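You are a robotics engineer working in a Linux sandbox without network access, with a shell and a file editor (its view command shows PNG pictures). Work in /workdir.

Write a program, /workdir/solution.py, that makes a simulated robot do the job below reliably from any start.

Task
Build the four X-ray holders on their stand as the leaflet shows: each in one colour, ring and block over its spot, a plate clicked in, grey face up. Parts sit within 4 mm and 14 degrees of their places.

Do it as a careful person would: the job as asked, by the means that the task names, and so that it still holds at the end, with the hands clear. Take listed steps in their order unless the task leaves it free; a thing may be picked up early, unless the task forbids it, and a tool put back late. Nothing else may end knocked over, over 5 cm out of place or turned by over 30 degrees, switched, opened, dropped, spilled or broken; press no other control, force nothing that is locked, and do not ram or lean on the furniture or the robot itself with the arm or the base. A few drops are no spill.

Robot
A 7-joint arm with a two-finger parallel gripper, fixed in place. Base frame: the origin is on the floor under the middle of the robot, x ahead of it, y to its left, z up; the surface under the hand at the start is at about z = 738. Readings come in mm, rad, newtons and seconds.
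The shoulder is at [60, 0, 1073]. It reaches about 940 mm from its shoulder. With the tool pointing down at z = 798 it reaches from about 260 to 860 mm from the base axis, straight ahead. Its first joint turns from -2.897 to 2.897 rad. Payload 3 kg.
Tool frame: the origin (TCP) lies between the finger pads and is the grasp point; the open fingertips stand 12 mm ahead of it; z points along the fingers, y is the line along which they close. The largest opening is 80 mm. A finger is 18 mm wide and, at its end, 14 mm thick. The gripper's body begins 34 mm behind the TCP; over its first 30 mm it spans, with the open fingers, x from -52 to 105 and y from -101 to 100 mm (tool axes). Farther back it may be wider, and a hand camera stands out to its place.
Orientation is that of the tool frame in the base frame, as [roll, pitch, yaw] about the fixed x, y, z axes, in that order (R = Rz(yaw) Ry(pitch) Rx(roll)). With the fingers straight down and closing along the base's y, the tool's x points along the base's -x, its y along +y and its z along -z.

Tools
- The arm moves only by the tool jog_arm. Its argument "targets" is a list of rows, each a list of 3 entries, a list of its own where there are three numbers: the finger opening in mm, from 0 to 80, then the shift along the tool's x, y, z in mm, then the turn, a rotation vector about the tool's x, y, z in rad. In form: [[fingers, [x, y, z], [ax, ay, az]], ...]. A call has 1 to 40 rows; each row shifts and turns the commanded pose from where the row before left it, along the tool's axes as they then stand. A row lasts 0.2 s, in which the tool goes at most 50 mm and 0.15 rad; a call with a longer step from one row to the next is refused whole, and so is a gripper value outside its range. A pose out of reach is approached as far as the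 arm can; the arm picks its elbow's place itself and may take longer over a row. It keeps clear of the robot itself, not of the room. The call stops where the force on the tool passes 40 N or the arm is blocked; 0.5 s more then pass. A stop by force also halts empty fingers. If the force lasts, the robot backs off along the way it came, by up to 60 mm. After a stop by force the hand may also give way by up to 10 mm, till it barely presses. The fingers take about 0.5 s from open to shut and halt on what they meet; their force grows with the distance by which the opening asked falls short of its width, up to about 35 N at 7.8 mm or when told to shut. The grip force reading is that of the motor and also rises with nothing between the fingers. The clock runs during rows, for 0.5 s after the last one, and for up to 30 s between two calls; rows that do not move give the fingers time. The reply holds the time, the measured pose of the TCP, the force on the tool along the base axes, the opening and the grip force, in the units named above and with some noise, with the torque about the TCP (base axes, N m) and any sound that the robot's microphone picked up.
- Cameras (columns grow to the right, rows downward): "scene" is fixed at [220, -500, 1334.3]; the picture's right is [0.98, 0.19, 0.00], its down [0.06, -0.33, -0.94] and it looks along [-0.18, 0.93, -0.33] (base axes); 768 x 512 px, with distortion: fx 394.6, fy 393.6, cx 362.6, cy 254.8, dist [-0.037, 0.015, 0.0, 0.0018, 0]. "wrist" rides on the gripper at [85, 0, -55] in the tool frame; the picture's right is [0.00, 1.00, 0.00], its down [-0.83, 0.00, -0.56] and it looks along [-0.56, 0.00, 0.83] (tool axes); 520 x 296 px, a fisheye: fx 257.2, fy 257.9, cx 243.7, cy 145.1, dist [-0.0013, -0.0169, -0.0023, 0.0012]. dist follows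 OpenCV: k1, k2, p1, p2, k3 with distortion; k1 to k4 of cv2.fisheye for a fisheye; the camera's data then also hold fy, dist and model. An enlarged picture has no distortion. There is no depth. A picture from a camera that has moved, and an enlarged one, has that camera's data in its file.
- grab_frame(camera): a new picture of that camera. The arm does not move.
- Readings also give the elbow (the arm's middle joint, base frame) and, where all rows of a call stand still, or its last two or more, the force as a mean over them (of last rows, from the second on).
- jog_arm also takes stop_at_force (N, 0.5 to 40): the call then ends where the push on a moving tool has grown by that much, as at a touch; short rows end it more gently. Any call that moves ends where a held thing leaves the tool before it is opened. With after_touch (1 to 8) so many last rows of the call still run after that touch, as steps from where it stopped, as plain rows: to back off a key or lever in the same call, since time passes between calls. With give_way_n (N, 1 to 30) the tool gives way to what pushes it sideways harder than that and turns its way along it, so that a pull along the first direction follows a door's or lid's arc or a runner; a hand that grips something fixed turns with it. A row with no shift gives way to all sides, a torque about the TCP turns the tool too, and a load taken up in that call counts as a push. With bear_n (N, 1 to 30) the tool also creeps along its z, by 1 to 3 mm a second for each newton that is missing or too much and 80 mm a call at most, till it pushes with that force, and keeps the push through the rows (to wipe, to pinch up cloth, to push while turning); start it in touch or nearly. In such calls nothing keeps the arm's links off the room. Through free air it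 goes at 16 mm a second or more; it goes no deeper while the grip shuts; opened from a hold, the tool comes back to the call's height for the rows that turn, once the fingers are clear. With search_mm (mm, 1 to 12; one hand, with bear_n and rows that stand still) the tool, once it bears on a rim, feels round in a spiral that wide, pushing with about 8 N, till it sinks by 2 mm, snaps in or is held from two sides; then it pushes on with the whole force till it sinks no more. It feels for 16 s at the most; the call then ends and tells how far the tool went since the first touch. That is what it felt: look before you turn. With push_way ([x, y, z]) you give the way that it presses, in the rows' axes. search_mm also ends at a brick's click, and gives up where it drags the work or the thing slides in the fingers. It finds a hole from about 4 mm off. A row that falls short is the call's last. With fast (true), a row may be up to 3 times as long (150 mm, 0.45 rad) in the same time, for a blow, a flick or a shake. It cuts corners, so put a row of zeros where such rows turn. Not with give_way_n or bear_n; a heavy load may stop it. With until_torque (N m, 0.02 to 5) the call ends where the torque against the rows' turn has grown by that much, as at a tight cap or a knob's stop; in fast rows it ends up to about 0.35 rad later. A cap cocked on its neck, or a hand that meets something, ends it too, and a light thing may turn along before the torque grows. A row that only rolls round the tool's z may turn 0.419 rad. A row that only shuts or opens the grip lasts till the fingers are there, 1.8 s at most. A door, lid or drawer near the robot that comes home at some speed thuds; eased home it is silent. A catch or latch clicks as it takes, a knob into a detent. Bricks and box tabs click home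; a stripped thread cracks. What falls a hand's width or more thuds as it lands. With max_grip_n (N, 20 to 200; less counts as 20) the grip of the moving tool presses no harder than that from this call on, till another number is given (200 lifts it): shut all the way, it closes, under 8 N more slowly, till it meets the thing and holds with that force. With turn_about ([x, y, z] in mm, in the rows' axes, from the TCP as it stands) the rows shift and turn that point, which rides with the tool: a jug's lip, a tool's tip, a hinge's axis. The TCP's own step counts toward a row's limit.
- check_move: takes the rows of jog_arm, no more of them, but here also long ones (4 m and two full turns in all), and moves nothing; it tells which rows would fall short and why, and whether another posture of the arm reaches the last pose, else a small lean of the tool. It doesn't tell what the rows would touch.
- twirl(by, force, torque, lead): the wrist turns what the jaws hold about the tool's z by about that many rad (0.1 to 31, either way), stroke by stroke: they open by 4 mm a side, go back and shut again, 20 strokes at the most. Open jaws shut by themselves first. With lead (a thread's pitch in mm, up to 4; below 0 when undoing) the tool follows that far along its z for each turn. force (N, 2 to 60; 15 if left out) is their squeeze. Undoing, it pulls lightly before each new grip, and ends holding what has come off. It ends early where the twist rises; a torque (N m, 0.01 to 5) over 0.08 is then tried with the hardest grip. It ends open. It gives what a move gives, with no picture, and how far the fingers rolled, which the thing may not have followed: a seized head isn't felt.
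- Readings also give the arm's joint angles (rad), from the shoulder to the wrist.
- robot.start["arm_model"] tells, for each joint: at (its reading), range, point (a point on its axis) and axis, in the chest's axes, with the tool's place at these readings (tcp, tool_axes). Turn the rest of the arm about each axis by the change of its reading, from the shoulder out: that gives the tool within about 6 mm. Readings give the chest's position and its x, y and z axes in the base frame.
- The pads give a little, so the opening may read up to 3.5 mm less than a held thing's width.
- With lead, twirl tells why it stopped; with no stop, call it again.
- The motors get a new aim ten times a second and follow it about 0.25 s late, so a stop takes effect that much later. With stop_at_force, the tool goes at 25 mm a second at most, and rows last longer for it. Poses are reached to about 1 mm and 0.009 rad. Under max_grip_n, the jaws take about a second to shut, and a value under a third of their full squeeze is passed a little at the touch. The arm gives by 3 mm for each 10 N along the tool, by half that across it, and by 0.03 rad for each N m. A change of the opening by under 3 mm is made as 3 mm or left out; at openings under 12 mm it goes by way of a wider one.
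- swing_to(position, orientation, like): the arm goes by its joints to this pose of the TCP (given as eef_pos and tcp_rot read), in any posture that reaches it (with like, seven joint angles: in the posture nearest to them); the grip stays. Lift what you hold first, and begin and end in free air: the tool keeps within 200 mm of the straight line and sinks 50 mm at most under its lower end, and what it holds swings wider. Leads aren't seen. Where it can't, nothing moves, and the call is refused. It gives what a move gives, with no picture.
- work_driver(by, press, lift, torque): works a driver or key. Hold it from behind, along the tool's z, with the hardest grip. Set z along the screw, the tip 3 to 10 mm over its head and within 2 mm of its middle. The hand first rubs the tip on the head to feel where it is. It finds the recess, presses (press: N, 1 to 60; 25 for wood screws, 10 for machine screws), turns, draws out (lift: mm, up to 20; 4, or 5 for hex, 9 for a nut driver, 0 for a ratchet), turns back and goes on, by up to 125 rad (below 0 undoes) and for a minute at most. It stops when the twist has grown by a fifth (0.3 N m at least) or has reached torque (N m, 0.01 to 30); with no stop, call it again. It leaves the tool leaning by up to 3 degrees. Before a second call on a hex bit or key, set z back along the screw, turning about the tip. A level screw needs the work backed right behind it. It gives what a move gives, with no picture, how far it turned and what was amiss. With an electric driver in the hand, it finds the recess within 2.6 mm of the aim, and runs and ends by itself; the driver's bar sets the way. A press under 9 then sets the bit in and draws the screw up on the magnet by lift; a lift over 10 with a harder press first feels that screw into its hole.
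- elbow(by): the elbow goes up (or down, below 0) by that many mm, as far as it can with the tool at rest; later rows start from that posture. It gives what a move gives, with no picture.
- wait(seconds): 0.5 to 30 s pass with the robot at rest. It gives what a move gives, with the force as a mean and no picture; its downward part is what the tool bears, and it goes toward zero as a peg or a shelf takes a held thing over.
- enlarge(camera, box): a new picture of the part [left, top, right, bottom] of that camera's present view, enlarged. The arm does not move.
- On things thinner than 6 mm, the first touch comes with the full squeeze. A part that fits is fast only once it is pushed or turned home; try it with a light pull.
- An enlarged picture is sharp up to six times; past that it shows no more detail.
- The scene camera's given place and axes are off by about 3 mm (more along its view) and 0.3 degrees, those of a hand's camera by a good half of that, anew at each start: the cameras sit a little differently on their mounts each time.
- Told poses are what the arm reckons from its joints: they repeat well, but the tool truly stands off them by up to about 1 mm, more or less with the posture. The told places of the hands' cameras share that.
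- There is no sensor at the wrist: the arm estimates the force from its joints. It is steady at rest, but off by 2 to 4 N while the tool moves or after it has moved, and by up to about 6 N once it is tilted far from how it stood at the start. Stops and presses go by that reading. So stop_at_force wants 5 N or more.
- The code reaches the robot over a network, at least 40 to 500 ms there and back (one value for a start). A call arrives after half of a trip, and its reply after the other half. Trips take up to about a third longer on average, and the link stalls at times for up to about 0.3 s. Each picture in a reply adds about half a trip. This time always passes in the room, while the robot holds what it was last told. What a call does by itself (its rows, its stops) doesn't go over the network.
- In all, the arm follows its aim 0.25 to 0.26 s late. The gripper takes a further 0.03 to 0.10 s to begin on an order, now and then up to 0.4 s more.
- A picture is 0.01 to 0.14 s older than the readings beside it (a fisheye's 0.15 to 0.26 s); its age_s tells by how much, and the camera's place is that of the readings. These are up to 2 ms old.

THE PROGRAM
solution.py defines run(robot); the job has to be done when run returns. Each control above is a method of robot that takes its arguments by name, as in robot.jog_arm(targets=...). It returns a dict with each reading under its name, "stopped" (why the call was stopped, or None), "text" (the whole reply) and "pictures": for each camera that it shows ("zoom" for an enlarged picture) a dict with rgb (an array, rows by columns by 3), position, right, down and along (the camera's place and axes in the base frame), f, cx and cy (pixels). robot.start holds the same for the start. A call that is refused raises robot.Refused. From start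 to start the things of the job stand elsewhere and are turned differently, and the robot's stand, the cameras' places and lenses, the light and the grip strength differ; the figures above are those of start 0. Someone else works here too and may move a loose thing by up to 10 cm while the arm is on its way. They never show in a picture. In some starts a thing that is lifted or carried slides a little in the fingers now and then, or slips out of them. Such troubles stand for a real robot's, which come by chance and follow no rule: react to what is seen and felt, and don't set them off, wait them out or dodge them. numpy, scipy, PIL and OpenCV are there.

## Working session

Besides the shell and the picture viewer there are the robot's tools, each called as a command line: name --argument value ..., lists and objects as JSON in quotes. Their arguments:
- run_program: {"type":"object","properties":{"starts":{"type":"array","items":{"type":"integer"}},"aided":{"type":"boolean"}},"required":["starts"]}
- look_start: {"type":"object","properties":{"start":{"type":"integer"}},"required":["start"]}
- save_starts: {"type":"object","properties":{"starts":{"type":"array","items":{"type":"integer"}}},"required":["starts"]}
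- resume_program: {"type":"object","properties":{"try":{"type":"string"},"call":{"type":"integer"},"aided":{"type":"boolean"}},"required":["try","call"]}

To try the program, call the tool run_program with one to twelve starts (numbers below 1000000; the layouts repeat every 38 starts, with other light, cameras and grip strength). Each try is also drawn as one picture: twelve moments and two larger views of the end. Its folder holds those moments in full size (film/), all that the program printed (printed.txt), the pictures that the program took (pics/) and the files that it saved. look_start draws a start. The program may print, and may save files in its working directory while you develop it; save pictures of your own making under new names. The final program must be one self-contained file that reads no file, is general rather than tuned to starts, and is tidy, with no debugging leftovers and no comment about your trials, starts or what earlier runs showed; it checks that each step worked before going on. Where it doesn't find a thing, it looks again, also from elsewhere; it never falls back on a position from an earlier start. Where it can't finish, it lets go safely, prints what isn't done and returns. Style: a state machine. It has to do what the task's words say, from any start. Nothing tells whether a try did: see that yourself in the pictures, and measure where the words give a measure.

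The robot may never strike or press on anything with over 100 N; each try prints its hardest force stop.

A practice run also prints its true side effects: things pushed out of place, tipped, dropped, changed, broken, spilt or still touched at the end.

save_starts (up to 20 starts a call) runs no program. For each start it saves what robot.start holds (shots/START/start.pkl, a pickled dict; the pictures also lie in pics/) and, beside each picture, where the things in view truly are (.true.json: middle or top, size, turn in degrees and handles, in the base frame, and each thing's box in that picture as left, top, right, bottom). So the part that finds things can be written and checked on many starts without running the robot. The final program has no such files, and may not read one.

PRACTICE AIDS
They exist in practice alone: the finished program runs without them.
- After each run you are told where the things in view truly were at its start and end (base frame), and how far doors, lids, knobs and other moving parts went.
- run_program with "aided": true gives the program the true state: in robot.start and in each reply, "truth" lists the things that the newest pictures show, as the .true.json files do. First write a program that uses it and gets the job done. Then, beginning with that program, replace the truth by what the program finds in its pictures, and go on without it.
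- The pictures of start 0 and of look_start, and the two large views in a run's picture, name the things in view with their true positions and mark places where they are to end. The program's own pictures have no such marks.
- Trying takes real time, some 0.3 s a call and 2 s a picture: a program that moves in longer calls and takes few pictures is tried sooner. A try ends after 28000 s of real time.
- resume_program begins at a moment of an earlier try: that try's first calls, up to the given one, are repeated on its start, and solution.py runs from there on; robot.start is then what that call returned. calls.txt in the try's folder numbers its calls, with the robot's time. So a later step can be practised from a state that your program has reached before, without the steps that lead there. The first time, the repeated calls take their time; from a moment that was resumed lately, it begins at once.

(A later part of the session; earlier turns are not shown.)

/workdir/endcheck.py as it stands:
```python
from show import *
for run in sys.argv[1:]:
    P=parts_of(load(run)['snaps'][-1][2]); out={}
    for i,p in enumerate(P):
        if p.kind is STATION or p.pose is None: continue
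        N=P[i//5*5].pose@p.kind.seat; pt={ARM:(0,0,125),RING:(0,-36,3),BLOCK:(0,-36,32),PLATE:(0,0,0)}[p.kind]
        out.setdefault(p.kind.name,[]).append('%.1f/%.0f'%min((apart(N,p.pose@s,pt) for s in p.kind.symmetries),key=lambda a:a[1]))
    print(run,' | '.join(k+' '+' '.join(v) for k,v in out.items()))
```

run_program --starts '[22,59,51]' --aided true

```text
start 22: the program ran to its end; ended at 1325 s after 794 calls; force stops 0; side effects: none; picture: runs/041_start22/film.png
truly, at the start (base frame, mm): teal collared arm middle [524.0, 385.0, 816.0], turned -55.0 degrees; teal aiming ring middle [774.0, 226.0, 763.0], turned 96.0 degrees; teal holder block middle [757.0, 79.0, 760.0], turned 93.0 degrees; orange collared arm middle [462.0, 342.0, 816.0], turned -55.0 degrees; orange aiming ring middle [473.0, 655.0, 763.0], turned -55.0 degrees; orange holder block middle [882.0, 186.0, 754.0], turned -150.0 degrees; purple collared arm middle [486.0, 438.0, 816.0], turned -55.0 degrees; purple aiming ring middle [580.0, 86.0, 763.0], turned -170.0 degrees; purple holder block middle [357.0, 468.0, 760.0], turned -13.0 degrees; green collared arm middle [425.0, 395.0, 816.0], turned -55.0 degrees; green aiming ring middle [526.0, 580.0, 763.0], turned -55.0 degrees; green holder block middle [337.0, 585.0, 755.0], turned -145.0 degrees; sleeved plate middle [576.0, 311.0, 764.0], turned -55.0 degrees; sleeved plate middle [510.0, 265.0, 764.0], turned -55.0 degrees; sleeved plate middle [619.0, 250.0, 764.0], turned -55.0 degrees; sleeved plate middle [553.0, 204.0, 764.0], turned -55.0 degrees
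truly, at the end (base frame, mm): teal collared arm middle [593.0, 516.0, 830.0], turned -55.0 degrees; teal aiming ring middle [568.0, 499.0, 828.0], turned -55.0 degrees; teal holder block middle [570.0, 501.0, 888.0], turned -55.0 degrees; orange collared arm middle [639.0, 452.0, 830.0], turned -55.0 degrees; orange aiming ring middle [614.0, 435.0, 828.0], turned -55.0 degrees; orange holder block middle [616.0, 436.0, 888.0], turned -55.0 degrees; purple collared arm middle [683.0, 388.0, 830.0], turned -55.0 degrees; purple aiming ring middle [659.0, 371.0, 828.0], turned -55.0 degrees; purple holder block middle [660.0, 372.0, 888.0], turned -55.0 degrees; green collared arm middle [728.0, 324.0, 830.0], turned -55.0 degrees; green aiming ring middle [703.0, 307.0, 828.0], turned -55.0 degrees; green holder block middle [705.0, 308.0, 888.0], turned -55.0 degrees; sleeved plate middle [653.0, 367.0, 904.0], turned -55.0 degrees; sleeved plate middle [562.0, 496.0, 904.0], turned -55.0 degrees; sleeved plate middle [698.0, 303.0, 904.0], turned -55.0 degrees; sleeved plate middle [608.0, 430.0, 904.0], turned -55.0 degrees
CARRY, the teal holder's block: the arm stopped on its way
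All four holders are built.

start 59: the program ran to its end; ended at 1475 s after 1045 calls; force stops 0; side effects: none; picture: runs/041_start59/film.png
truly, at the start (base frame, mm): teal collared arm middle [320.0, 617.0, 816.0], turned -30.0 degrees; teal aiming ring middle [601.0, 585.0, 763.0], turned -30.0 degrees; teal holder block middle [786.0, 486.0, 750.0], turned 31.0 degrees; orange collared arm middle [283.0, 552.0, 816.0], turned -30.0 degrees; orange aiming ring middle [162.0, 841.0, 763.0], turned -30.0 degrees; orange holder block middle [529.0, 514.0, 760.0], turned 151.0 degrees; purple collared arm middle [264.0, 649.0, 816.0], turned -30.0 degrees; purple aiming ring middle [698.0, 574.0, 763.0], turned -50.0 degrees; purple holder block middle [170.0, 674.0, 760.0], turned 14.0 degrees; green collared arm middle [226.0, 585.0, 816.0], turned -30.0 degrees; green aiming ring middle [242.0, 795.0, 763.0], turned -30.0 degrees; green holder block middle [86.0, 713.0, 760.0], turned 177.0 degrees; sleeved plate middle [398.0, 571.0, 764.0], turned -30.0 degrees; sleeved plate middle [358.0, 502.0, 764.0], turned -30.0 degrees; sleeved plate middle [463.0, 533.0, 764.0], turned -30.0 degrees; sleeved plate middle [422.0, 464.0, 764.0], turned -30.0 degrees
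truly, at the end (base frame, mm): teal aiming ring middle [314.0, 738.0, 828.0], turned -30.0 degrees; teal holder block middle [316.0, 740.0, 888.0], turned -30.0 degrees; orange collared arm middle [397.0, 726.0, 830.0], turned -30.0 degrees; orange aiming ring middle [381.0, 699.0, 828.0], turned -30.0 degrees; orange holder block middle [383.0, 701.0, 888.0], turned -30.0 degrees; purple collared arm middle [464.0, 686.0, 830.0], turned -30.0 degrees; purple aiming ring middle [449.0, 660.0, 828.0], turned -30.0 degrees; purple holder block middle [450.0, 662.0, 888.0], turned -30.0 degrees; green collared arm middle [532.0, 647.0, 830.0], turned -30.0 degrees; green aiming ring middle [516.0, 620.0, 828.0], turned -30.0 degrees; green holder block middle [517.0, 622.0, 888.0], turned -30.0 degrees; sleeved plate middle [445.0, 654.0, 904.0], turned -30.0 degrees; sleeved plate middle [311.0, 732.0, 904.0], turned -30.0 degrees; sleeved plate middle [513.0, 614.0, 904.0], turned -30.0 degrees; sleeved plate middle [378.0, 693.0, 904.0], turned -30.0 degrees; holder stand middle [417.0, 682.0, 779.0], turned -30.0 degrees
LAY_DOWN, the green holder's block: the arm stopped on its way
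CARRY, the purple holder's block: the arm stopped on its way
CARRY, the purple holder's plate: the arm stopped on its way
LAY_DOWN, the purple holder's plate: it does not lie in the fingers as it should
GRASP, the purple holder's plate: it has moved
GRASP, the purple holder's plate: it has moved
LAY_DOWN, the purple holder's plate: the arm stopped on its way
LAY_DOWN, the purple holder's plate: it does not lie in the fingers as it should
All four holders are built.

start 51: the program ran to its end; ended at 1114 s after 695 calls; force stops 0; side effects: none; picture: runs/041_start51/film.png
truly, at the start (base frame, mm): teal collared arm middle [347.0, 458.0, 819.0], turned -37.0 degrees; teal aiming ring middle [638.0, 376.0, 765.0], turned 42.0 degrees; teal holder block middle [732.0, 347.0, 757.0], turned -148.0 degrees; orange collared arm middle [301.0, 398.0, 819.0], turned -37.0 degrees; orange aiming ring middle [218.0, 700.0, 765.0], turned -37.0 degrees; orange holder block middle [488.0, 239.0, 763.0], turned 123.0 degrees; purple collared arm middle [295.0, 497.0, 819.0], turned -37.0 degrees; purple aiming ring middle [719.0, 236.0, 755.0], turned -101.0 degrees; purple holder block middle [173.0, 619.0, 763.0], turned -3.0 degrees; green collared arm middle [250.0, 438.0, 819.0], turned -37.0 degrees; green aiming ring middle [291.0, 645.0, 765.0], turned -37.0 degrees; green holder block middle [93.0, 575.0, 758.0], turned -135.0 degrees; sleeved plate middle [419.0, 403.0, 767.0], turned -37.0 degrees; sleeved plate middle [370.0, 339.0, 767.0], turned -37.0 degrees; sleeved plate middle [478.0, 357.0, 767.0], turned -37.0 degrees; sleeved plate middle [429.0, 294.0, 767.0], turned -37.0 degrees
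truly, at the end (base frame, mm): teal collared arm middle [374.0, 604.0, 833.0], turned -37.0 degrees; teal aiming ring middle [356.0, 580.0, 831.0], turned -37.0 degrees; teal holder block middle [357.0, 581.0, 891.0], turned -37.0 degrees; orange collared arm middle [436.0, 556.0, 833.0], turned -37.0 degrees; orange aiming ring middle [418.0, 532.0, 831.0], turned -37.0 degrees; orange holder block middle [419.0, 534.0, 891.0], turned -37.0 degrees; purple collared arm middle [498.0, 509.0, 833.0], turned -38.0 degrees; purple aiming ring middle [480.0, 484.0, 831.0], turned -38.0 degrees; purple holder block middle [482.0, 486.0, 891.0], turned -38.0 degrees; green collared arm middle [560.0, 461.0, 833.0], turned -37.0 degrees; green aiming ring middle [542.0, 437.0, 831.0], turned -37.0 degrees; green holder block middle [543.0, 439.0, 891.0], turned -37.0 degrees; sleeved plate middle [476.0, 479.0, 907.0], turned -38.0 degrees; sleeved plate middle [351.0, 574.0, 907.0], turned -37.0 degrees; sleeved plate middle [538.0, 431.0, 907.0], turned -38.0 degrees; sleeved plate middle [413.0, 526.0, 907.0], turned -37.0 degrees
All four holders are built.
```

```bash
cd /workdir && grep -n "ARMGAP\|leant" runs/041_*/detail.txt | cut -c1-200; ./py endcheck.py 041_start22 041_start59 041_start51; grep -n "purple holder's plate" runs/041_start59/detail.txt | head -80
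```

```text
runs/041_start22/detail.txt:341:    #554 ARMGAP real 11 planned 10 [-0.02 -0.    0.04  0.   -0.05 -0.    0.02]
runs/041_start22/detail.txt:342:    #555 ARMGAP real 10 planned 9 [-0.02 -0.    0.04  0.   -0.05  0.    0.02]
runs/041_start22/detail.txt:343:    #556 ARMGAP real 10 planned 9 [-0.02 -0.    0.04  0.   -0.05  0.    0.02]
runs/041_start22/detail.txt:344:    #557 ARMGAP real 30 planned 31 [-0.02 -0.    0.04  0.   -0.05 -0.    0.02]
runs/041_start51/detail.txt:318:    #502 ARMGAP real 25 planned 26 [ 0.01  0.   -0.02  0.    0.02 -0.   -0.01]
runs/041_start51/detail.txt:319:    #503 ARMGAP real 23 planned 23 [ 0.01 -0.   -0.02  0.    0.02 -0.   -0.01]
runs/041_start51/detail.txt:320:    #504 ARMGAP real 23 planned 23 [ 0.01 -0.   -0.02  0.    0.02 -0.   -0.01]
runs/041_start59/detail.txt:138:    #235 ARMGAP real 28 planned 28 [-0.02 -0.    0.03 -0.   -0.05  0.    0.02]
runs/041_start59/detail.txt:139:    #236 ARMGAP real 24 planned 24 [-0.02 -0.    0.04 -0.   -0.06  0.01  0.03]
runs/041_start59/detail.txt:140:    #237 ARMGAP real 24 planned 25 [-0.02 -0.    0.04 -0.   -0.06  0.01  0.03]
runs/041_start59/detail.txt:241:    #404 ARMGAP real 21 planned 24 [-0.02  0.    0.03  0.   -0.06  0.    0.04]
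runs/041_start59/detail.txt:242:    #405 ARMGAP real 18 planned 21 [-0.02  0.    0.03 -0.   -0.06  0.    0.04]
runs/041_start59/detail.txt:243:    #406 ARMGAP real 18 planned 21 [-0.02  0.    0.03 -0.   -0.06  0.    0.04]
041_start22 arm 1.4/0 0.3/0 0.4/0 0.7/0 | ring 2.3/3 2.1/3 1.9/3 2.0/3 | block 3.2/2 2.4/2 2.3/2 2.6/2 | plate 3.1/2 2.3/2 2.2/2 2.5/2
041_start59 arm 0.9/0 0.5/0 0.4/0 0.5/0 | ring 2.0/2 2.1/3 2.2/3 2.3/3 | block 2.6/2 2.7/2 2.5/2 2.8/2 | plate 2.6/2 2.7/2 2.4/2 2.6/2
041_start51 arm 0.8/0 0.4/0 0.4/0 0.7/0 | ring 1.9/3 2.2/3 2.3/3 2.3/3 | block 2.5/2 2.4/2 2.5/2 2.6/2 | plate 2.5/2 2.3/2 2.3/2 2.4/2
550:LOCATE the purple holder's plate calls 856-862 t1220 cpu 0.2
553:PLAN the purple holder's plate calls 862-862 t1220 cpu 0.9
555:GRASP the purple holder's plate calls 862-869 t1232 cpu 0.1
558:CARRY the purple holder's plate calls 869-870 t1234 cpu 0.1
559:!! CARRY, the purple holder's plate: the arm stopped on its way
560:RECOVER the purple holder's plate calls 870-871 t1235 cpu 0.0
561:LAY_DOWN the purple holder's plate calls 871-871 t1235 cpu 0.0
562:!! LAY_DOWN, the purple holder's plate: it does not lie in the fingers as it should
563:RECOVER the purple holder's plate calls 871-873 t1237 cpu 0.0
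564:LOCATE the purple holder's plate calls 873-873 t1237 cpu 0.0
569:SURVEY the purple holder's plate calls 873-894 t1265 cpu 5.4
584:LOCATE the purple holder's plate calls 894-900 t1273 cpu 1.1
591:PLAN the purple holder's plate calls 900-900 t1273 cpu 0.6
593:GRASP the purple holder's plate calls 900-903 t1280 cpu 0.1
595:!! GRASP, the purple holder's plate: it has moved
596:RECOVER the purple holder's plate calls 903-905 t1282 cpu 0.0
597:LOCATE the purple holder's plate calls 905-911 t1290 cpu 1.1
604:PLAN the purple holder's plate calls 911-911 t1290 cpu 0.6
606:GRASP the purple holder's plate calls 911-914 t1296 cpu 0.1
608:!! GRASP, the purple holder's plate: it has moved
609:RECOVER the purple holder's plate calls 914-916 t1299 cpu 0.0
610:LOCATE the purple holder's plate calls 916-922 t1306 cpu 1.0
618:SURVEY the purple holder's plate calls 922-943 t1335 cpu 2.8
628:LOCATE the purple holder's plate calls 943-949 t1343 cpu 0.2
631:PLAN the purple holder's plate calls 949-949 t1343 cpu 0.4
633:GRASP the purple holder's plate calls 949-956 t1355 cpu 0.1
635:CARRY the purple holder's plate calls 956-959 t1359 cpu 0.1
636:ALIGN the purple holder's plate calls 959-960 t1359 cpu 2.0
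641:LAY_DOWN the purple holder's plate calls 960-962 t1365 cpu 2.1
643:!! LAY_DOWN, the purple holder's plate: the arm stopped on its way
644:RECOVER the purple holder's plate calls 962-963 t1366 cpu 0.0
645:LAY_DOWN the purple holder's plate calls 963-963 t1366 cpu 0.0
646:!! LAY_DOWN, the purple holder's plate: it does not lie in the fingers as it should
647:RECOVER the purple holder's plate calls 963-965 t1368 cpu 0.0
648:LOCATE the purple holder's plate calls 965-965 t1368 cpu 0.0
653:SURVEY the purple holder's plate calls 965-980 t1389 cpu 1.1
660:LOCATE the purple holder's plate calls 980-986 t1395 cpu 0.2
663:PLAN the purple holder's plate calls 986-986 t1395 cpu 0.7
665:GRASP the purple holder's plate calls 986-993 t1408 cpu 0.1
667:CARRY the purple holder's plate calls 993-996 t1413 cpu 0.2
668:ALIGN the purple holder's plate calls 996-1003 t1418 cpu 0.2
686:INSERT the purple holder's plate calls 1003-1014 t1430 cpu 0.0
687:VERIFY the purple holder's plate calls 1014-1020 t1438 cpu 0.4
```

```bash
cd /workdir && sed -n 550,690p runs/041_start59/detail.txt | cut -c1-230; cat src/32_fit.py
```

```text
LOCATE the purple holder's plate calls 856-862 t1220 cpu 0.2
    fit light plate pics [187, 186] x1 share 1.00 n308 [  39.66 -132.93   10.68] r[-0.1  0.2  0. ]
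    TRUTH [  39.6 -133.3    8.7] tilt 0 mine [  39.7 -132.9   10.7]
PLAN the purple holder's plate calls 862-862 t1220 cpu 0.9
    pick cost 0.8 opening 47 tilt 0 pad [0.  0.  3.5] dir [ 0.  0. -1.] tumble False skew [0. 0. 0.]
GRASP the purple holder's plate calls 862-869 t1232 cpu 0.1
    fit light plate pics [188] x1 share 1.00 n154 [  39.67 -133.14   10.53] r[-0.1  0.2  0. ]
    #870 jog_arm t1234.1 at [  40.  -133.   179.4] F[-0.8 -2.1 -1. ] w4.2 stopped in row 4: the held thing left the tool; the commanded pose is now the measured one ['heard: thud']
CARRY the purple holder's plate calls 869-870 t1234 cpu 0.1
!! CARRY, the purple holder's plate: the arm stopped on its way
RECOVER the purple holder's plate calls 870-871 t1235 cpu 0.0
LAY_DOWN the purple holder's plate calls 871-871 t1235 cpu 0.0
!! LAY_DOWN, the purple holder's plate: it does not lie in the fingers as it should
RECOVER the purple holder's plate calls 871-873 t1237 cpu 0.0
LOCATE the purple holder's plate calls 873-873 t1237 cpu 0.0
    TRUTH [  33.5 -122.9    8.7] tilt 0 mine None
    TRUTH [-116.8  -38.4  148.8] tilt 2 mine None
    TRUTH [117.1 -38.1 148.7] tilt 2 mine None
    TRUTH [-39.3 -38.1 148.8] tilt 2 mine None
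SURVEY the purple holder's plate calls 873-894 t1265 cpu 5.4
    fit light plate pics [189, 190, 191] x11 share 0.82 n154 [  78.53 -223.09   96.1 ] r[77.4 61.8 72.8]
    fit dark plate pics [189] x18 share 0.67 n155 [ -31.55 -156.5   101.07] r[104.9 -71.9 -56.1]
    fit light plate pics [189] x36 share 0.95 n60 [  35.09 -215.93    9.24] r[ -42.8   -1.6 -174.2]
    fit dark plate pics [189, 190, 191] x4 share 0.32 n301 [ -21.47 -224.9    96.67] r[-80.3 -83.9  63.1]
    fit light plate pics [190] x12 share 0.82 n154 [  78.65 -223.13   96.35] r[77.1 62.  73. ]
    fit dark plate pics [193, 192] x1 share 0.09 n416 [  76.58 -224.73   96.42] r[81.2 57.9 75.7]
    fit light plate pics [193, 192] x45 share 0.82 n154 [  48.91 -226.88   45.88] r[79.2 38.9 84.4]
    fit light plate pics [193] x42 share 1.00 n117 [  42.82 -142.73   39.54] r[ 53.6  -7.2 -90.8]
    fit light plate pics [192] x36 share 0.93 n154 [ 109.55 -142.46   23.24] r[-14.4  46.6 -68.1]
    fit light plate pics [195, 194] x16 share 0.84 n154 [  47.72 -230.64   44.83] r[79.  32.3 88. ]
    fit light plate pics [195] x16 share 0.82 n154 [  46.05 -226.4    36.69] r[77.7 31.1 88.3]
    fit dark plate pics [195] x2 share 0.30 n149 [  29.63 -114.39  -35.89] r[107.3  16.7  -1.8]
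    fit light plate pics [194] x16 share 0.82 n154 [  34.2  -226.33   37.38] r[-21.1  52.3 -69.1]
    fit dark plate pics [194] x2 share 0.24 n170 [  49.99 -112.98  -40.09] r[108.  -11.6  11.7]
LOCATE the purple holder's plate calls 894-900 t1273 cpu 1.1
    fit light plate pics [197, 196] x15 share 0.81 n154 [  47.57 -231.18   44.45] r[79.6 31.  88.4]
    fit light plate pics [197] x16 share 0.81 n154 [  45.75 -226.35   35.52] r[78.2 30.  88.8]
    fit dark plate pics [197] x2 share 0.52 n79 [  39.75 -153.95   25.6 ] r[110.4  11.3   0.5]
    fit dark plate pics [197, 196] x1 share 0.48 n206 [  39.65 -155.13   24.62] r[117.1  11.7   2.2]
    fit light plate pics [196] x16 share 0.81 n154 [  34.93 -224.08   31.55] r[-19.8  51.8 -69.1]
    fit dark plate pics [196] x2 share 0.27 n164 [  47.79 -101.97  -53.99] r[109.6 -11.5  11.6]
PLAN the purple holder's plate calls 900-900 t1273 cpu 0.6
    pick cost 16.1 opening 47 tilt 60 pad [ 0.  -1.1  3.3] dir [ 0.    0.31 -0.95] tumble False skew [0. 0. 0.]
GRASP the purple holder's plate calls 900-903 t1280 cpu 0.1
    fit light plate pics [198] x2 share 0.35 n154 [  47.28 -232.47   44.12] r[-29.1  74.6 -62.6]
!! GRASP, the purple holder's plate: it has moved
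RECOVER the purple holder's plate calls 903-905 t1282 cpu 0.0
LOCATE the purple holder's plate calls 905-911 t1290 cpu 1.1
    fit light plate pics [200, 199] x13 share 0.82 n154 [  47.41 -231.12   44.4 ] r[80.  30.6 88.2]
    fit light plate pics [200] x16 share 0.80 n152 [  43.53 -220.8    25.52] r[77.4 28.4 89. ]
    fit dark plate pics [200] x2 share 0.51 n80 [  39.62 -153.85   25.23] r[111.1  10.7   0.7]
    fit dark plate pics [200, 199] x1 share 0.43 n191 [  39.48 -154.87   23.72] r[117.   10.9   1.7]
    fit light plate pics [199] x16 share 0.82 n154 [  36.34 -224.42   32.36] r[ 75.1 -29.1 -90.1]
    fit dark plate pics [199] x2 share 0.18 n163 [  38.65 -158.21   22.25] r[107.9  -8.5  10.4]
PLAN the purple holder's plate calls 911-911 t1290 cpu 0.6
    pick cost 16.1 opening 47 tilt 61 pad [ 0.  -1.1  3.3] dir [ 0.    0.31 -0.95] tumble False skew [0. 0. 0.]
GRASP the purple holder's plate calls 911-914 t1296 cpu 0.1
    fit light plate pics [201] x2 share 0.34 n154 [  47.26 -232.74   43.96] r[-28.7  75.  -62.6]
!! GRASP, the purple holder's plate: it has moved
RECOVER the purple holder's plate calls 914-916 t1299 cpu 0.0
LOCATE the purple holder's plate calls 916-922 t1306 cpu 1.0
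    fit light plate pics [203, 202] x14 share 0.46 n192 [  37.79 -210.82   -1.26] r[-0.3 -2.2  0. ]
    fit light plate pics [203] x12 share 0.90 n154 [  59.   -223.26   49.37] r[-24.4 -37.2  77.1]
    fit light plate pics [202] x12 share 0.83 n150 [  42.44 -221.07   25.14] r[75.7 27.2 90.3]
    TRUTH [  33.5 -122.9    8.7] tilt 0 mine None
    TRUTH [-116.8  -38.4  148.8] tilt 2 mine None
    TRUTH [117.1 -38.1 148.7] tilt 2 mine None
    TRUTH [-39.3 -38.1 148.8] tilt 2 mine None
SURVEY the purple holder's plate calls 922-943 t1335 cpu 2.8
    fit light plate pics [204, 205, 206] x6 share 0.85 n154 [  77.56 -222.76   93.87] r[77.  61.8 73. ]
    fit dark plate pics [204] x18 share 0.65 n150 [ -37.87 -161.01  114.22] r[104.1 -71.8 -55.9]
    fit light plate pics [204] x30 share 0.00 n0 [ -36.97 -159.52  115.17] r[-38.9  42.5 -65.1]
    fit dark plate pics [204, 205, 206] x1 share 0.27 n365 [ -41.09 -159.2   112.89] r[103.4 -69.6 -56.8]
    fit light plate pics [205] x12 share 0.84 n154 [  77.68 -222.8    94.12] r[76.8 62.  73.2]
    fit light plate pics [208, 207] x17 share 1.00 n118 [  34.2  -123.35   11.13] r[-2.2 -0.5  9.1]
    fit light plate pics [208] x36 share 0.99 n119 [  34.27 -123.63   11.13] r[-3.3 -1.5  9.3]
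    fit light plate pics [210, 209] x1 share 1.00 n308 [  33.84 -122.34   10.54] r[-0.2 -0.2  8.8]
    TRUTH [  33.5 -122.9    8.7] tilt 0 mine [  33.8 -122.3   10.5]
LOCATE the purple holder's plate calls 943-949 t1343 cpu 0.2
    fit light plate pics [212, 211] x1 share 1.00 n308 [  33.92 -122.37   10.4 ] r[ 0.1 -0.   8.8]
    TRUTH [  33.5 -122.9    8.7] tilt 0 mine [  33.9 -122.4   10.4]
PLAN the purple holder's plate calls 949-949 t1343 cpu 0.4
    pick cost 49.6 opening 47 tilt 24 pad [ 0.   4.1 10.6] dir [ 0.    0.41 -0.91] tumble False skew [0. 0. 0.]
GRASP the purple holder's plate calls 949-956 t1355 cpu 0.1
    fit light plate pics [213] x1 share 1.00 n154 [  33.53 -122.56   10.24] r[ 0.  -0.   8.8]
CARRY the purple holder's plate calls 956-959 t1359 cpu 0.1
ALIGN the purple holder's plate calls 959-960 t1359 cpu 2.0
    fit light plate pics [214] x125 share 0.00 n0 [ 38.94 -39.95 177.32] r[-9.8 -0.4  0.1]
    held vs grasp [-0.87 -0.27  0.32] r[ 0.   0.2 -0.1] seat [ 38.49 -37.96 149.55] r[ 2.4 -0.4  0.1] now [ 38.73 -37.94 176.64] r[ 2.2 -0.3  0.2]
    TRUTH [ 40.5 -37.8 174.7] tilt 2 mine [ 38.7 -37.9 176.6]
    #962 swing_to t1364.9 at [ 157.1 -181.1  185.7] F[ 0.5 -1.8  0.3] w14.4 the held thing left the tool; the commanded pose is now the measured one ['heard: thud']
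LAY_DOWN the purple holder's plate calls 960-962 t1365 cpu 2.1
    fit light plate pics [215] x125 share 0.00 n0 [ 38.93 -39.95 177.31] r[-9.8 -0.4  0.1]
!! LAY_DOWN, the purple holder's plate: the arm stopped on its way
RECOVER the purple holder's plate calls 962-963 t1366 cpu 0.0
LAY_DOWN the purple holder's plate calls 963-963 t1366 cpu 0.0
!! LAY_DOWN, the purple holder's plate: it does not lie in the fingers as it should
RECOVER the purple holder's plate calls 963-965 t1368 cpu 0.0
LOCATE the purple holder's plate calls 965-965 t1368 cpu 0.0
    TRUTH [ 160.2 -194.7   -0.3] tilt 0 mine None
    TRUTH [-116.8  -38.4  148.8] tilt 2 mine None
    TRUTH [117.1 -38.1 148.7] tilt 2 mine None
    TRUTH [-39.3 -38.1 148.8] tilt 2 mine None
SURVEY the purple holder's plate calls 965-980 t1389 cpu 1.1
    fit light plate pics [216, 217, 218] x6 share 0.90 n308 [ 160.5  -194.93    3.23] r[  3.3  -9.8 -16.9]
    fit light plate pics [216] x10 share 0.00 n0 [-462.49  -54.33   76.09] r[-108.1  -53.7 -125.6]
    fit dark plate pics [216] x2 share 0.00 n0 [-499.88  -26.78   32.67] r[59.8 84.7 75.6]
    fit light plate pics [217] x12 share 1.00 n154 [ 160.91 -195.27    5.38] r[  3.4 -10.  -17.5]
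    fit light plate pics [220, 219] x1 share 1.00 n308 [ 160.22 -194.39    0.55] r[  0.4  -1.2 -16.3]
    TRUTH [ 160.2 -194.7   -0.3] tilt 0 mine [ 160.2 -194.4    1.5]
LOCATE the purple holder's plate calls 980-986 t1395 cpu 0.2
    fit light plate pics [222, 221] x1 share 1.00 n308 [ 160.24 -194.91    1.61] r[ -0.3  -0.2 -16.2]
    TRUTH [ 160.2 -194.7   -0.3] tilt 0 mine [ 160.2 -194.9    1.5]
PLAN the purple holder's plate calls 986-986 t1395 cpu 0.7
    pick cost 19.3 opening 47 tilt 0 pad [0.  0.  7.5] dir [ 0.  0. -1.] tumble False skew [0. 0. 0.]
GRASP the purple holder's plate calls 986-993 t1408 cpu 0.1
    fit light plate pics [223] x1 share 1.00 n154 [ 160.09 -194.79    1.43] r[ -0.    0.  -16.2]
CARRY the purple holder's plate calls 993-996 t1413 cpu 0.2
ALIGN the purple holder's plate calls 996-1003 t1418 cpu 0.2
    fit light plate pics [224] x1 share 1.00 n154 [ 38.58 -38.09 175.97] r[ 2.4 -0.3  0. ]
    fit purple block pics [224] x1 share 0.96 n141 [ 38.81  -0.5  116.36] r[ 2.3 -0.3  0.1]
    fit light plate pics [225] x1 share 1.00 n154 [ 38.86 -37.89 162.  ] r[ 2.4 -0.3  0. ]
    fit purple block pics [225] x1 share 0.95 n84 [ 39.04  -0.4  116.32] r[ 2.3 -0.2  0.1]
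    held vs grasp [0.38 0.7  0.34] r[ 0.1 -0.2 -0.1] seat [ 38.96 -37.77 149.44] r[ 2.3 -0.2  0.1] now [ 39.4  -37.75 156.02] r[ 2.4 -0.3 -0. ]
    TRUTH [ 39.6 -38.3 153.7] tilt 2 mine [ 39.4 -37.7 156. ]
    #1004 jog_arm t1420.0 at [ 38.6 -38.6 161.5] F[-1.3 -2.5  1.3] w32.1 stopped in row 4: the force on the tool changed by as much as was asked; the commanded pose now lies on the row's line, as far along as the tool got 
    #1005 jog_arm t1421.0 at [ 38.7 -38.5 161. ] F[-1.3 -3.   4.7] w32.1  
    #1006 jog_arm t1421.9 at [ 38.6 -38.2 161. ] F[-1.1 -4.2  8.4] w32.1  
    #1007 jog_arm t1422.9 at [ 38.5 -37.9 161.1] F[-1.3 -5.3 11.5] w32.1  
    #1008 jog_arm t1423.8 at [ 38.6 -38.2 160.9] F[-0.8 -6.6 16.4] w32.1  
    #1009 jog_arm t1424.8 at [ 38.6 -37.4 160.7] F[-1.4 -7.5 19.5] w32.1  
    #1010 jog_arm t1425.8 at [ 38.7 -38.2 159.4] F[-0.  -7.4 21.4] w32.1  
    #1011 jog_arm t1426.7 at [ 38.8 -38.2 155.4] F[-1.3 -6.8 18.3] w32.1  ['heard: snap']
    #1012 jog_arm t1427.7 at [ 38.7 -39.1 156.1] F[-0.8 -3.1  3.2] w32.1  
    #1013 jog_arm t1429.3 at [ 38.7 -39.5 156.3] F[-0.2 -1.2  0.1] w36.1  
    #1014 jog_arm t1430.2 at [ 38.8 -38.7 184.7] F[-1.1 -1.5 -0.9] w36.1  
INSERT the purple holder's plate calls 1003-1014 t1430 cpu 0.0
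VERIFY the purple holder's plate calls 1014-1020 t1438 cpu 0.4
    fit purple ring pics [226, 227] x2 share 0.91 n416 [38.67 -0.07 66.5 ] r[2.5 0.  0. ]
    fit purple arm pics [226, 227] x1 share 0.86 n104 [38.59 -0.29 13.96] r[0.2 0.  0.1]
    fit purple block pics [226, 227] x1 share 0.96 n236 [ 38.87  -0.85 116.63] r[2.2 0.  0.2]
Fit = namedtuple("Fit", "pose share length")
NO_FIT = Fit(None, 0, np.inf)
NARROW, WIDE = (3.5, 2.5, 1.5, 1, 0.7, 0.5), (7, 5, 3.5, 2.5, 1.5, 1, 0.7)
WIDEST = (20, 14, 10) + WIDE
POSTURE_ERROR = (2.5, 2.5, 2, 0.005, 0.005, 0.005)
POSSIBLE, LIKELY, SURE = 0.5, 0.62, 0.85


def merit(found):
    """The length of outline that was matched, less what was not."""
    return found.length * (2.5 * found.share - 1.5)


def trace(pictures, looks, pose, reach):
    return [Edges(picture, shape, colour, pose, reach,
                  picture.hiders + [(other, pose) for other, _ in looks if other is not shape])
            for picture in pictures for shape, colour in looks]


def trust(edges):
    return np.concatenate([0.2 * e.found * min(1, e.scale / 3) ** 2 for e in edges])


def judge(edges, pose):
    """How much of the outline in view lies on an edge, with each colour counting alike."""
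    good = {}
    for e in edges:
        good.setdefault(e.colour, []).extend((e.found > 0) & (np.abs(e.errors(pose)) < 0.4 + 0.7 / e.scale))
    return Fit(pose, np.mean([sum(on) / max(len(on), 20) for on in good.values()]), sum(map(len, good.values())))


def fit(pictures, looks, pose, spread, reaches=WIDE, frame=None):
    """Fits a body's outline to the pictures. Its pose may be off by spread along and about frame's axes."""
    frame = pose @ shift(*looks[0][0].middle) if frame is None else frame
    within, offset = inv(frame) @ pose, np.zeros(6)

    def errors(step):
        moved = frame @ nudge(offset + step) @ within
        return np.concatenate([e.errors(moved) for e in edges])

    for reach in reaches:
        edges = trace(pictures, looks, pose, reach)
        offset += solve(errors, trust(edges), np.array(spread, float), offset, reach / 2)
        pose = frame @ nudge(offset) @ within
    return judge(edges, pose)


def fit_mount(pictures, looks):
    """Fits the level stand, near the origin, and the camera's true place on the hand to pictures from all sides."""
    spread, offset = np.array([20, 20, 20, 0.001, 0.001, 0.1, 5, 5, 8, 0.01, 0.01, 0.01]), np.zeros(12)

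    def errors(step):
        stand, camera = nudge((offset + step)[:6]), inv(nudge(offset[6:])) @ nudge((offset + step)[6:])
        return np.concatenate([e.errors(stand, camera) for e in edges])

    for reach in WIDEST:
        edges = trace(pictures, looks, nudge(offset[:6]), reach)
        offset += solve(errors, trust(edges), spread, offset, reach / 2)
        for picture in pictures:
            picture.set_mount(MOUNT @ nudge(offset[6:]))
    return judge(edges, nudge(offset[:6])), MOUNT @ nudge(offset[6:])


# ---------------------------------------------------------------- searching the pictures

def plane_grid(frame, half, cell):
    """A square grid of points in the frame's x-y plane."""
    x, y = np.meshgrid(*[np.arange(-round(half / cell), round(half / cell) + 1) * cell] * 2)
    return place(frame, np.stack([x, y, 0 * x], -1))


def guess_stand(picture, height):
    """The stand's pose and its colours from left to right, by the row of four spots."""
    cell = 4.0
    grid = plane_grid(shift(*picture.at_height(picture.lens.centre, height)), 500, cell)
    off = norm(plane_grid(np.eye(4), 36, cell), axis=-1)
    spot, round_it = off < SPOT_RADIUS - 3, (off > SPOT_RADIUS + 4) & (off < 37)
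    kernel = np.float32(spot / spot.sum() - round_it / round_it.sum())
    maps = {c: cv2.filter2D(sample(picture.likeness(c), picture.pixels(grid)), -1, kernel) for c in HUES}
    peaks = []
    for score in maps.values():
        rows, columns = np.nonzero((score > 0.3) & (score >= cv2.dilate(score, np.ones((9, 9)))))
        peaks += list(grid[rows, columns])
    best, guess = 1.6, None
    for (a, b), (i, j) in itertools.product(itertools.permutations(peaks, 2), itertools.combinations(SOCKETS_X, 2)):
        if abs(norm(b - a) / (j - i) - 1) > 0.15 or np.cross(b - a, a)[2] < 0:
            continue
        spots = np.array([a + (b - a) * (x - i) / (j - i) for x in SOCKETS_X])
        scores = {c: sample(score, (spots - grid[0, 0])[:, :2] / cell) for c, score in maps.items()}
        for colours in itertools.permutations(HUES):
            total = sum(scores[c][k] for k, c in enumerate(colours))
            if total > best:
                middle = picture.eye + (spots.mean(0) - picture.eye) * (j - i) / norm(b - a)
                pose = shift(*middle) @ tip_onto(X, unit(b - a)) @ shift(0, -SPOT_Y, -STAND_Z)
                best, guess = total, (pose, colours)
    return guess


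def cover(picture, bodies):
    """The pixels that the bodies take up."""
    mask = np.zeros(picture.rgb.shape[:2], np.uint8)
    for shape, pose in bodies:
        for piece in shape.pieces:
            uv = picture.pixels(place(pose, piece))
            if np.abs(uv).max() < 1e4:
                cv2.fillConvexPoly(mask, cv2.convexHull(uv.round().astype(np.int32)), 1)
    return cv2.dilate(mask, np.ones((5, 5), np.uint8)) > 0


def on_bench(points):
    """Whether points lie over the open part of the bench."""
    x, y, z = np.moveaxis(points, -1, 0)
    behind = ((np.abs(x - 22) < 215) & (y > 75 + 0.5 * z)) | ((x < -250) & (y > 80))
    return (np.abs(x) < WALL_X) & (y > -345) & (y < 340) & ~behind


def blobs(picture, others, colour, areas):
    """The middles of the patches of a colour that no known body explains, at the height that other pictures tell."""
    mask, *masks = (np.uint8((p.likeness(colour) > 0.5) & ~cover(p, p.hiders)) for p in [picture] + others)
    count, labels = cv2.connectedComponents(cv2.dilate(mask, np.ones((5, 5), np.uint8)))
    sizes, heights = np.bincount(labels[mask > 0], minlength=count), np.arange(BENCH_Z, 180, 2)
    for label in np.argsort(-sizes)[:8]:
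        if sizes[label] <= 20:
            return
        pixels = np.argwhere((labels == label) & (mask > 0))[:, ::-1]
        uv = pixels.mean(0)
        lying = ground(picture.at_height(uv, 7)) + 7
        layers = picture.at_height(pixels[::1 + len(pixels) // 200], heights[:, None, None])
        scores = sum(sample(m, p.pixels(layers)).mean(1) for p, m in zip(others, masks))
        scores = scores - np.abs(heights - lying) / 2000
        raised = [heights[scores.argmax()]] if scores.max() > 0.3 and heights[scores.argmax()] > lying + 4 else []
        for height in raised + [lying]:
            point, rays = picture.at_height(uv, height), picture.rays([uv, uv + [1, 0], uv + [0, 1]])
            area = sizes[label] * norm(np.cross(*(rays[1:] - rays[0]))) * norm(point - picture.eye) ** 2
            if on_bench(point) and areas[0] < area < areas[1]:
                yield point


def guess_by_shape(picture, part, point):
    """The poses near a point in which a ring or block best fills the patch of its colour."""
    cell, kind = 2.0, part.kind
    facing = shift(*point) @ tip_onto(Z, unit(point - picture.eye))
    half = round((kind.solid.radius + 4) / cell)
    grid = plane_grid(facing, half * cell + 40, cell)
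    worth = np.where(cover(picture, picture.hiders), 0, 2 * picture.likeness(part.colour) - 1).astype(np.float32)
    seen = sample(worth, picture.pixels(grid))
    downs = [(down, 1.1) for down in kind.rests + [-Z]] + [(down, 1.0) for down in sphere(70)]
    guesses = []
    for down, favour in downs:
        lying = tip_onto(down, -Z) @ shift(*-kind.solid.middle)
        for yaw in rad(np.arange(0, 360, 15)):
            pose = turn(Z * yaw) @ lying
            columns, rows = ((place(pose, kind.fine) @ facing[:3, :2]) / cell + half).round().astype(int).T
            shadow = np.zeros((2 * half + 1,) * 2, np.float32)
            shadow[rows, columns] = 1
            shadow *= cv2.blur(shadow, (3, 3)) ** 3
            _, score, _, (column, row) = cv2.minMaxLoc(cv2.matchTemplate(seen, shadow, cv2.TM_CCORR))
            guesses.append((score * favour, shift(*grid[row + half, column + half]) @ pose))
    guesses.sort(key=lambda guess: -guess[0])
    chosen = []
    for score, pose in guesses[:80]:
        if score > max(25, 0.7 * guesses[0][0]) and all(apart(pose, other)[1] > 24 for other in chosen):
            chosen.append(pose)
    return chosen[:8]


def guess_lying_arm(pictures, collar):
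    """The poses of an arm with its collar at that point, by the straight edges of its shaft."""
    slopes, yaws = (a.ravel() for a in np.meshgrid(rad(np.arange(3, 80, 7)), rad(np.arange(0, 360, 1.5))))
    ways = np.c_[np.cos(yaws) * np.cos(slopes), np.sin(yaws) * np.cos(slopes), np.sin(slopes)]
    shafts = collar + ways[:, None] * np.r_[-45:-9:3, 12:46:3][:, None]
    scores = -0.01 * slopes - (shafts[:, 0, 2] < ground(shafts[:, 0]) - 4)
    for picture in pictures:
        across = unit(np.cross(ways, collar - picture.eye))[:, None]
        left, a, b, right = (np.log(sample(picture.rgb, picture.pixels(shafts + k * across)).mean(-1) + 10)
                             for k in (-4, -1, 1, 4))
        contrast = np.maximum(*(np.minimum(np.abs(inner - left), np.abs(inner - right)) for inner in (a, b)))
        scores = scores + np.minimum(contrast, 0.15).mean(1)
    chosen = []
    for way in ways[np.argsort(-scores)[:150]]:
        if all(8 < angle(way, other) < 172 for other in chosen):
            chosen.append(way)
    return [square_up(shift(*collar) @ tip_onto(Z, way) @ shift(*-COLLAR)) for way in chosen[:6]]


def square_up(pose):
    """An arm's pose rolled so that its sides are upright, as the fingers will take them."""
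    pose = pose.copy()
    pose[:3, 0] = unit(np.cross(Z, pose[:3, 2]))
    pose[:3, 1] = np.cross(pose[:3, 2], pose[:3, 0])
    return pose


def guess_plates(picture, known):
    """Yields the possible poses for each four-cornered patch that may be a plate's light face or dark back."""
    light, patches = picture.rgb.mean(2), []
    for level, side in itertools.product(np.geomspace(10, 220, 36), (1, -1)):
        mask = np.uint8((side * (light - level) > 0) & ~known)
        for contour in cv2.findContours(mask, cv2.RETR_LIST, cv2.CHAIN_APPROX_NONE)[0]:
            if -1e5 < cv2.contourArea(contour, oriented=True) < -120:
                patches.append(square_patch(picture.rays(contour[:, 0])) + (side,))
    taken = []
    for misfit, facing, stretch, side in sorted(patches, key=lambda patch: patch[0] - 0.05 * patch[3]):
        if misfit > 0.12 or any(angle(facing[:3, 2], other) < 2.5 for other in taken):
            continue
        poses = []
        for axes, lean in itertools.product((stretch, stretch[:, ::-1] * [1, -1]), (1, -1)):
            axes = axes / ((11.9, 16.9) if side > 0 else (16.3, 21.3))
            _, (scale, least), (_, slant) = np.linalg.svd(axes)
            x, y = np.vstack([axes / scale, lean * np.sqrt(1 - (least / scale) ** 2) * slant]).T * [[1], [-side]]
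            pose = shift(z=1 / scale)
            pose[:3, :3] = np.c_[x, y, np.cross(x, y)]
            pose = shift(*picture.eye) @ facing @ pose
            if on_bench(pose[:3, 3]) and -60 < pose[2, 3] < 190:
                level = about(pose[:3, 3], tip_onto(pose[:3, 2], side * Z)) @ pose
                poses += [pose, grounded(picture, PLATE, pose), grounded(picture, PLATE, level)]
        if poses:
            taken.append(facing[:3, 2])
            yield poses


def square_patch(rays):
    """For the rays to a patch's outline: how unlike a slanted square it is, axes that face it, and its half sides."""
    facing = tip_onto(Z, unit(rays.mean(0)))
    flat = rays @ facing[:3, :2] / (rays @ facing[:3, 2:3])
    moments = cv2.moments(np.float32(1000 * flat))
    area, x, y, xx, xy, yy = (moments[name] for name in ("m00", "m10", "m01", "mu20", "mu11", "mu02"))
    middle = np.array([x, y]) / area / 1000
    stretch = np.linalg.cholesky(np.array([[xx, xy], [xy, yy]]) * 3 / area) / 1000
    square = (flat - middle) @ inv(stretch).T
    askew = turn(Z * np.angle(-np.mean((square @ [1, 1j]) ** 4)) / 4)[:2, :2]
    misfit = np.abs(np.abs(square @ askew).max(1) - 1).mean() * 2
    return misfit, facing @ tip_onto(Z, unit(np.r_[middle, 1])), stretch @ askew


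def grounded(picture, kind, pose):
    """The pose, slid along the line of sight till the part touches the ground."""
    sight = unit(place(pose, kind.solid.middle) - picture.eye)
    for _ in range(2):
        points = place(pose, kind.solid.corners)
        pose = shift(*sight * (points[:, 2] - ground(points)).min() / max(-sight[2], 0.2)) @ pose
    return pose


def ranged(pictures, eye, part, pose):
    """The pose, slid along the line of sight from the eye to where the pictures show the part's colour."""
    shape, colour = part.looks(pose)[0]
    if colour not in HUES:
        return pose
    steps = np.outer(np.arange(-180, 31, 3), unit(place(pose, shape.middle) - eye))
    points = place(pose, shape.points[::3]) + steps[:, None]
    scores = sum(sample(picture.likeness(colour), picture.pixels(points)).mean(1) for picture in pictures)
    return shift(*steps[(scores - norm(steps, axis=1) / 1000).argmax()]) @ pose


def guesses(picture, others, part):
    """Yields a list of likely poses for each place where the picture seems to show a loose part."""
    kind = part.kind
    if kind is ARM:
        for point in blobs(picture, others, part.colour, (50, 330)):
            yield guess_lying_arm([picture] + others, point)
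    elif kind is PLATE:
        yield from guess_plates(picture, cover(picture, [body for body in picture.hiders if body[0] is kind.solid]))
    else:
        for point in blobs(picture, others, part.colour, (250, 6000)):
            poses = guess_by_shape(picture, part, point)
            yield poses if point[2] > ground(point) + 30 else [grounded(picture, kind, pose) for pose in poses]


def fit_loose(pictures, part, pose):
    twins = [pose @ twin for twin in part.kind.fallen.twins if part.kind.has_fallen(pose)]
    return max((fit(pictures, part.looks(pose), start, part.kind.slack) for start in [pose] + twins), key=merit)


def fit_near(pictures, part, pose, spread, frame):
    """Fits a part whose pose is known to that spread. If it doesn't match, the arm's own error is allowed for."""
    near = fit(pictures, part.looks(pose), pose, spread, NARROW, frame)
    if near.share > SURE:
        return near
    far = fit(pictures, part.looks(pose), pose, np.hypot(spread, POSTURE_ERROR), (5,) + NARROW, frame)
    return far if far.share > max(near.share + 0.1, LIKELY) else near


def fit_seated(pictures, part):
    return fit_near(pictures, part, part.seat(), part.kind.play, part.seat())


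def fit_again(pictures, part, pose):
    """Refines a pose that has been measured before. An arm's thin outline may change it less."""
    spread = np.array([0.6, 0.6, 0.3, 0.008, 0.008, 0.008]) * (1 if part.kind is ARM else 2)
    return fit_near(pictures, part, pose, spread, shift(*place(pose, part.kind.looks[0][0].middle)))


def finds(pictures, part):
    """Yields fits of a loose part to all the pictures: at its usual places, then where one of them seems to show it."""
    solid = part.kind.solid
    taken = [pose for shape, pose in pictures[0].hiders if shape is solid]
    for pose in part.kind.stores + ([part.seat()] if part.base.done else []):
        in_view = any(picture.lens.shows(picture.pixels(place(pose, solid.middle)), 30) for picture in pictures)
        if in_view and all(apart(pose, other, solid.middle)[0] > 25 for other in taken):
            yield fit_loose(pictures, part, pose)
    for picture in pictures:
        others = [other for other in pictures if other is not picture]
        for poses in guesses(picture, others, part):
            fits = sorted((fit_loose([picture], part, pose) for pose in poses), key=merit, reverse=True)
            for k, seen in enumerate(fits):
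                if seen.share > POSSIBLE and all(sum(apart(seen.pose, other.pose)) > 12 for other in fits[:k]):
                    yield fit_loose(pictures, part, ranged(others, picture.eye, part, seen.pose))


def best_of(fits, enough):
    """The best of the fits, of which no more are made once one matches well enough."""
    best = NO_FIT
    for found in fits:
        best = max(best, found, key=merit)
        if best.share > enough:
            break
    return best
```

```bash
cd /workdir && ./py show.py 041_start59 214,224,197,198,189,190 3 && cat src/30_vision.py
```

```text
# ---------------------------------------------------------------- pictures

HUES = {"teal": (180, 26), "orange": (26, 26), "purple": (272, 28), "green": (128, 27)}
MOUNT = np.array([[0, -0.8268, -0.5625, 84.2], [1, 0, 0, 0], [0, -0.5625, 0.8268, -55], [0, 0, 0, 1]])
CAMERA_SLOPE = angle(MOUNT[:3, 2], Z)


def sample(image, uv):
    """The image at pixel places of any shape; 0 outside it."""
    flat = np.asarray(uv, np.float32).reshape(-1, 2)
    grid = np.vstack([flat, np.zeros((1000 - len(flat) % 1000, 2), np.float32)]).reshape(-1, 1000, 2)
    values = cv2.remap(image, grid, None, cv2.INTER_LINEAR).reshape(-1, *image.shape[2:])
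    return values[:len(flat)].reshape(*np.shape(uv)[:-1], *image.shape[2:])


class Lens:
    """Maps between the hand camera's own axes and its pixels."""

    def __init__(self, data):
        self.focal = np.array([data["f"], data.get("fy", data["f"])], float)
        self.centre = np.array([data["cx"], data["cy"]], float)
        self.size = np.array(data["rgb"].shape[1::-1])
        self.bend = np.r_[np.array(data["dist"])[::-1], 1] if data.get("model") == "fisheye" else None

    def pixels(self, points):
        xy, depth = points[..., :2], points[..., 2:]
        if self.bend is None:
            return xy / np.maximum(depth, 1e-3) * self.focal + self.centre
        off = norm(xy, axis=-1, keepdims=True) + 1e-9
        ray = np.arctan2(off, depth)
        return xy / off * ray * np.polyval(self.bend, np.minimum(ray, 1.5) ** 2) * self.focal + self.centre

    def rays(self, uv):
        xy = (np.asarray(uv, float) - self.centre) / self.focal
        if self.bend is not None:
            ray = bent = norm(xy, axis=-1, keepdims=True) + 1e-9
            for _ in range(5):
                ray = bent / np.polyval(self.bend, ray ** 2)
            xy = xy / bent * np.tan(np.minimum(ray, 1.5))
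        return unit(np.concatenate([xy, np.ones_like(xy[..., :1])], -1))

    def shows(self, uv, border=0):
        return ((uv >= border) & (uv <= self.size - 1 - border)).all(-1)


class Picture:
    """A picture of the hand camera, with the pose of the tool when it was taken."""

    def __init__(self, data, frame, mount, white):
        self.lens = Lens(data)
        told = shift(*data["position"])
        told[:3, :3] = Rotation.from_matrix(np.c_[data["right"], data["down"], data["along"]]).as_matrix()
        self.tool = frame @ told @ inv(MOUNT)
        self.set_mount(mount)
        self.rgb = cv2.GaussianBlur(data["rgb"].astype(np.float32), (0, 0), 0.8) / np.float32(white)
        self.fingers, self.hiders = [], []
        self.maps = {}

    def set_mount(self, mount):
        self.pose = self.tool @ mount
        self.eye = self.pose[:3, 3]

    def pixels(self, points):
        return self.lens.pixels((np.asarray(points, float) - self.eye) @ self.pose[:3, :3])

    def rays(self, uv):
        return self.lens.rays(uv) @ self.pose[:3, :3].T

    def at_height(self, uv, z):
        rays = self.rays(uv)
        return self.eye + rays * (z - self.eye[2]) / np.minimum(rays[..., 2:], -1e-3)

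    def likeness(self, colour):
        """For each pixel, how much it looks like that colour, from 0 to 1."""
        if colour not in self.maps:
            hue, saturation, value = cv2.split(cv2.cvtColor(self.rgb, cv2.COLOR_RGB2HSV))
            strength = saturation * value / (value + 15)
            if colour in HUES:
                middle, width = HUES[colour]
                off = np.abs((hue - middle + 180) % 360 - 180)
                like = np.clip((width - off) / 10 + 0.5, 0, 1) * np.clip((strength - 0.15) / 0.16, 0, 1)
            else:
                like = np.clip((0.36 - strength) / 0.12, 0, 1)
            self.maps[colour] = like
        return self.maps[colour]


class Edges:
    """Where the outline of a body at a guessed pose really lies in a picture.

    A "light" face doesn't show edge-on. Of "lit metal" only the upper side shows, and its width is known less well.
    """

    def __init__(self, picture, shape, colour, pose, reach, hiders):
        self.picture, self.colour = picture, colour
        eye, leeway = (place(pose, shape.middle) + 15 * Z, 1.7) if colour == "lit metal" else (picture.eye, 1)
        points, out = shape.outline(place(inv(pose), eye))
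        world, beside = place(pose, points), place(pose, points + 0.5 * out)
        seen = picture.lens.shows(picture.pixels(world), 4)
        seen &= colour != "light" or angle(unit(eye - pose[:3, 3]), pose[:3, 2]) < 78
        seen &= ~hidden(hiders, picture.eye, np.vstack([world, beside])).reshape(2, -1).any(0)
        self.points, world, beside = points[seen], world[seen], beside[seen]
        uv = picture.pixels(world)
        along = picture.pixels(world + np.cross(unit(world - eye), beside - world)) - uv
        across = picture.pixels(beside) - uv
        self.normals = unit(along[:, ::-1] * [1, -1])
        self.normals *= np.sign((self.normals * across).sum(1, keepdims=True))
        self.scale = 2 * leeway * np.median(norm(across, axis=1)) if len(uv) else 1.0
        self.uv, self.found = self.search(uv, colour, int(np.clip(reach * self.scale, 3, 60)))

    def search(self, uv, colour, reach):
        steps = np.arange(-reach - 3, reach + 4)
        lines = uv[:, None] + steps[:, None] * self.normals[:, None]
        side = (self.normals[:, ::-1] * [1, -1])[:, None]
        rgb = sum(sample(self.picture.rgb, lines + k * side) for k in (-1.5, 0, 1.5)) / 3
        like = sample(self.picture.likeness(colour), lines)
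        slope = norm(rgb[:, 2:] - rgb[:, :-2], axis=2)
        before, here, after = slope[:, 1:-3], slope[:, 2:-2], slope[:, 3:-1]
        inner, outer, light = like[:, :-6], like[:, 6:], rgb.mean(2) + 10
        if colour in HUES:
            score = np.clip(inner - 0.7 * outer, 0, 1) * here / (here + 6)
        elif colour == "light":
            score = inner * np.clip(1.6 - 2 * light[:, 6:] / light[:, :-6], 0, 1) * here / (here + 10)
        elif colour == "dark":
            score = inner * np.clip(7.7 - 8 * light[:, :-6] / light[:, 6:], 0, 1) * here / (here + 4)
        else:
            score = (here - 3) / (here + 8)
        inside = self.picture.lens.shows(lines)
        score = score * (here >= before) * (here > after) * inside[:, :-6] * inside[:, 6:]
        best = (score / (1 + 2 * (steps[3:-3] / reach) ** 2)).argmax(1)
        a, b, c, score = (v[np.arange(len(uv)), best] for v in (before, here, after, score))
        offset = best - reach + np.clip(0.5 * (a - c) / (a - 2 * b + c - 1e-6), -0.5, 0.5)
        return uv + offset[:, None] * self.normals, np.where(score > 0.16, score, 0)

    def errors(self, pose, camera_step=None):
        """The distances in mm from the outline at that pose to the edges."""
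        camera = self.picture.pose if camera_step is None else self.picture.pose @ camera_step
        uv = self.picture.lens.pixels(place(inv(camera) @ pose, self.points))
        return ((uv - self.uv) * self.normals).sum(1) / self.scale


def solve(errors, weights, spread, offset, width):
    """A robust least-squares step. The unknowns stand at offset from a guess that is good to spread."""
    size = np.minimum(spread, 1) * 1e-3
    base = errors(0 * size)
    slopes = np.stack([(errors(step) - base) / step.sum() for step in np.diag(size)], 1)
    step = 0 * size
    for _ in range(5):
        w = weights / (1 + ((base + slopes @ step) / width) ** 2) ** 2 / (0.3 + width) ** 2
        step = -np.linalg.solve(slopes.T * w @ slopes + np.diag(spread ** -2.0),
                                slopes.T * w @ base + offset * spread ** -2.0)
    return step
```

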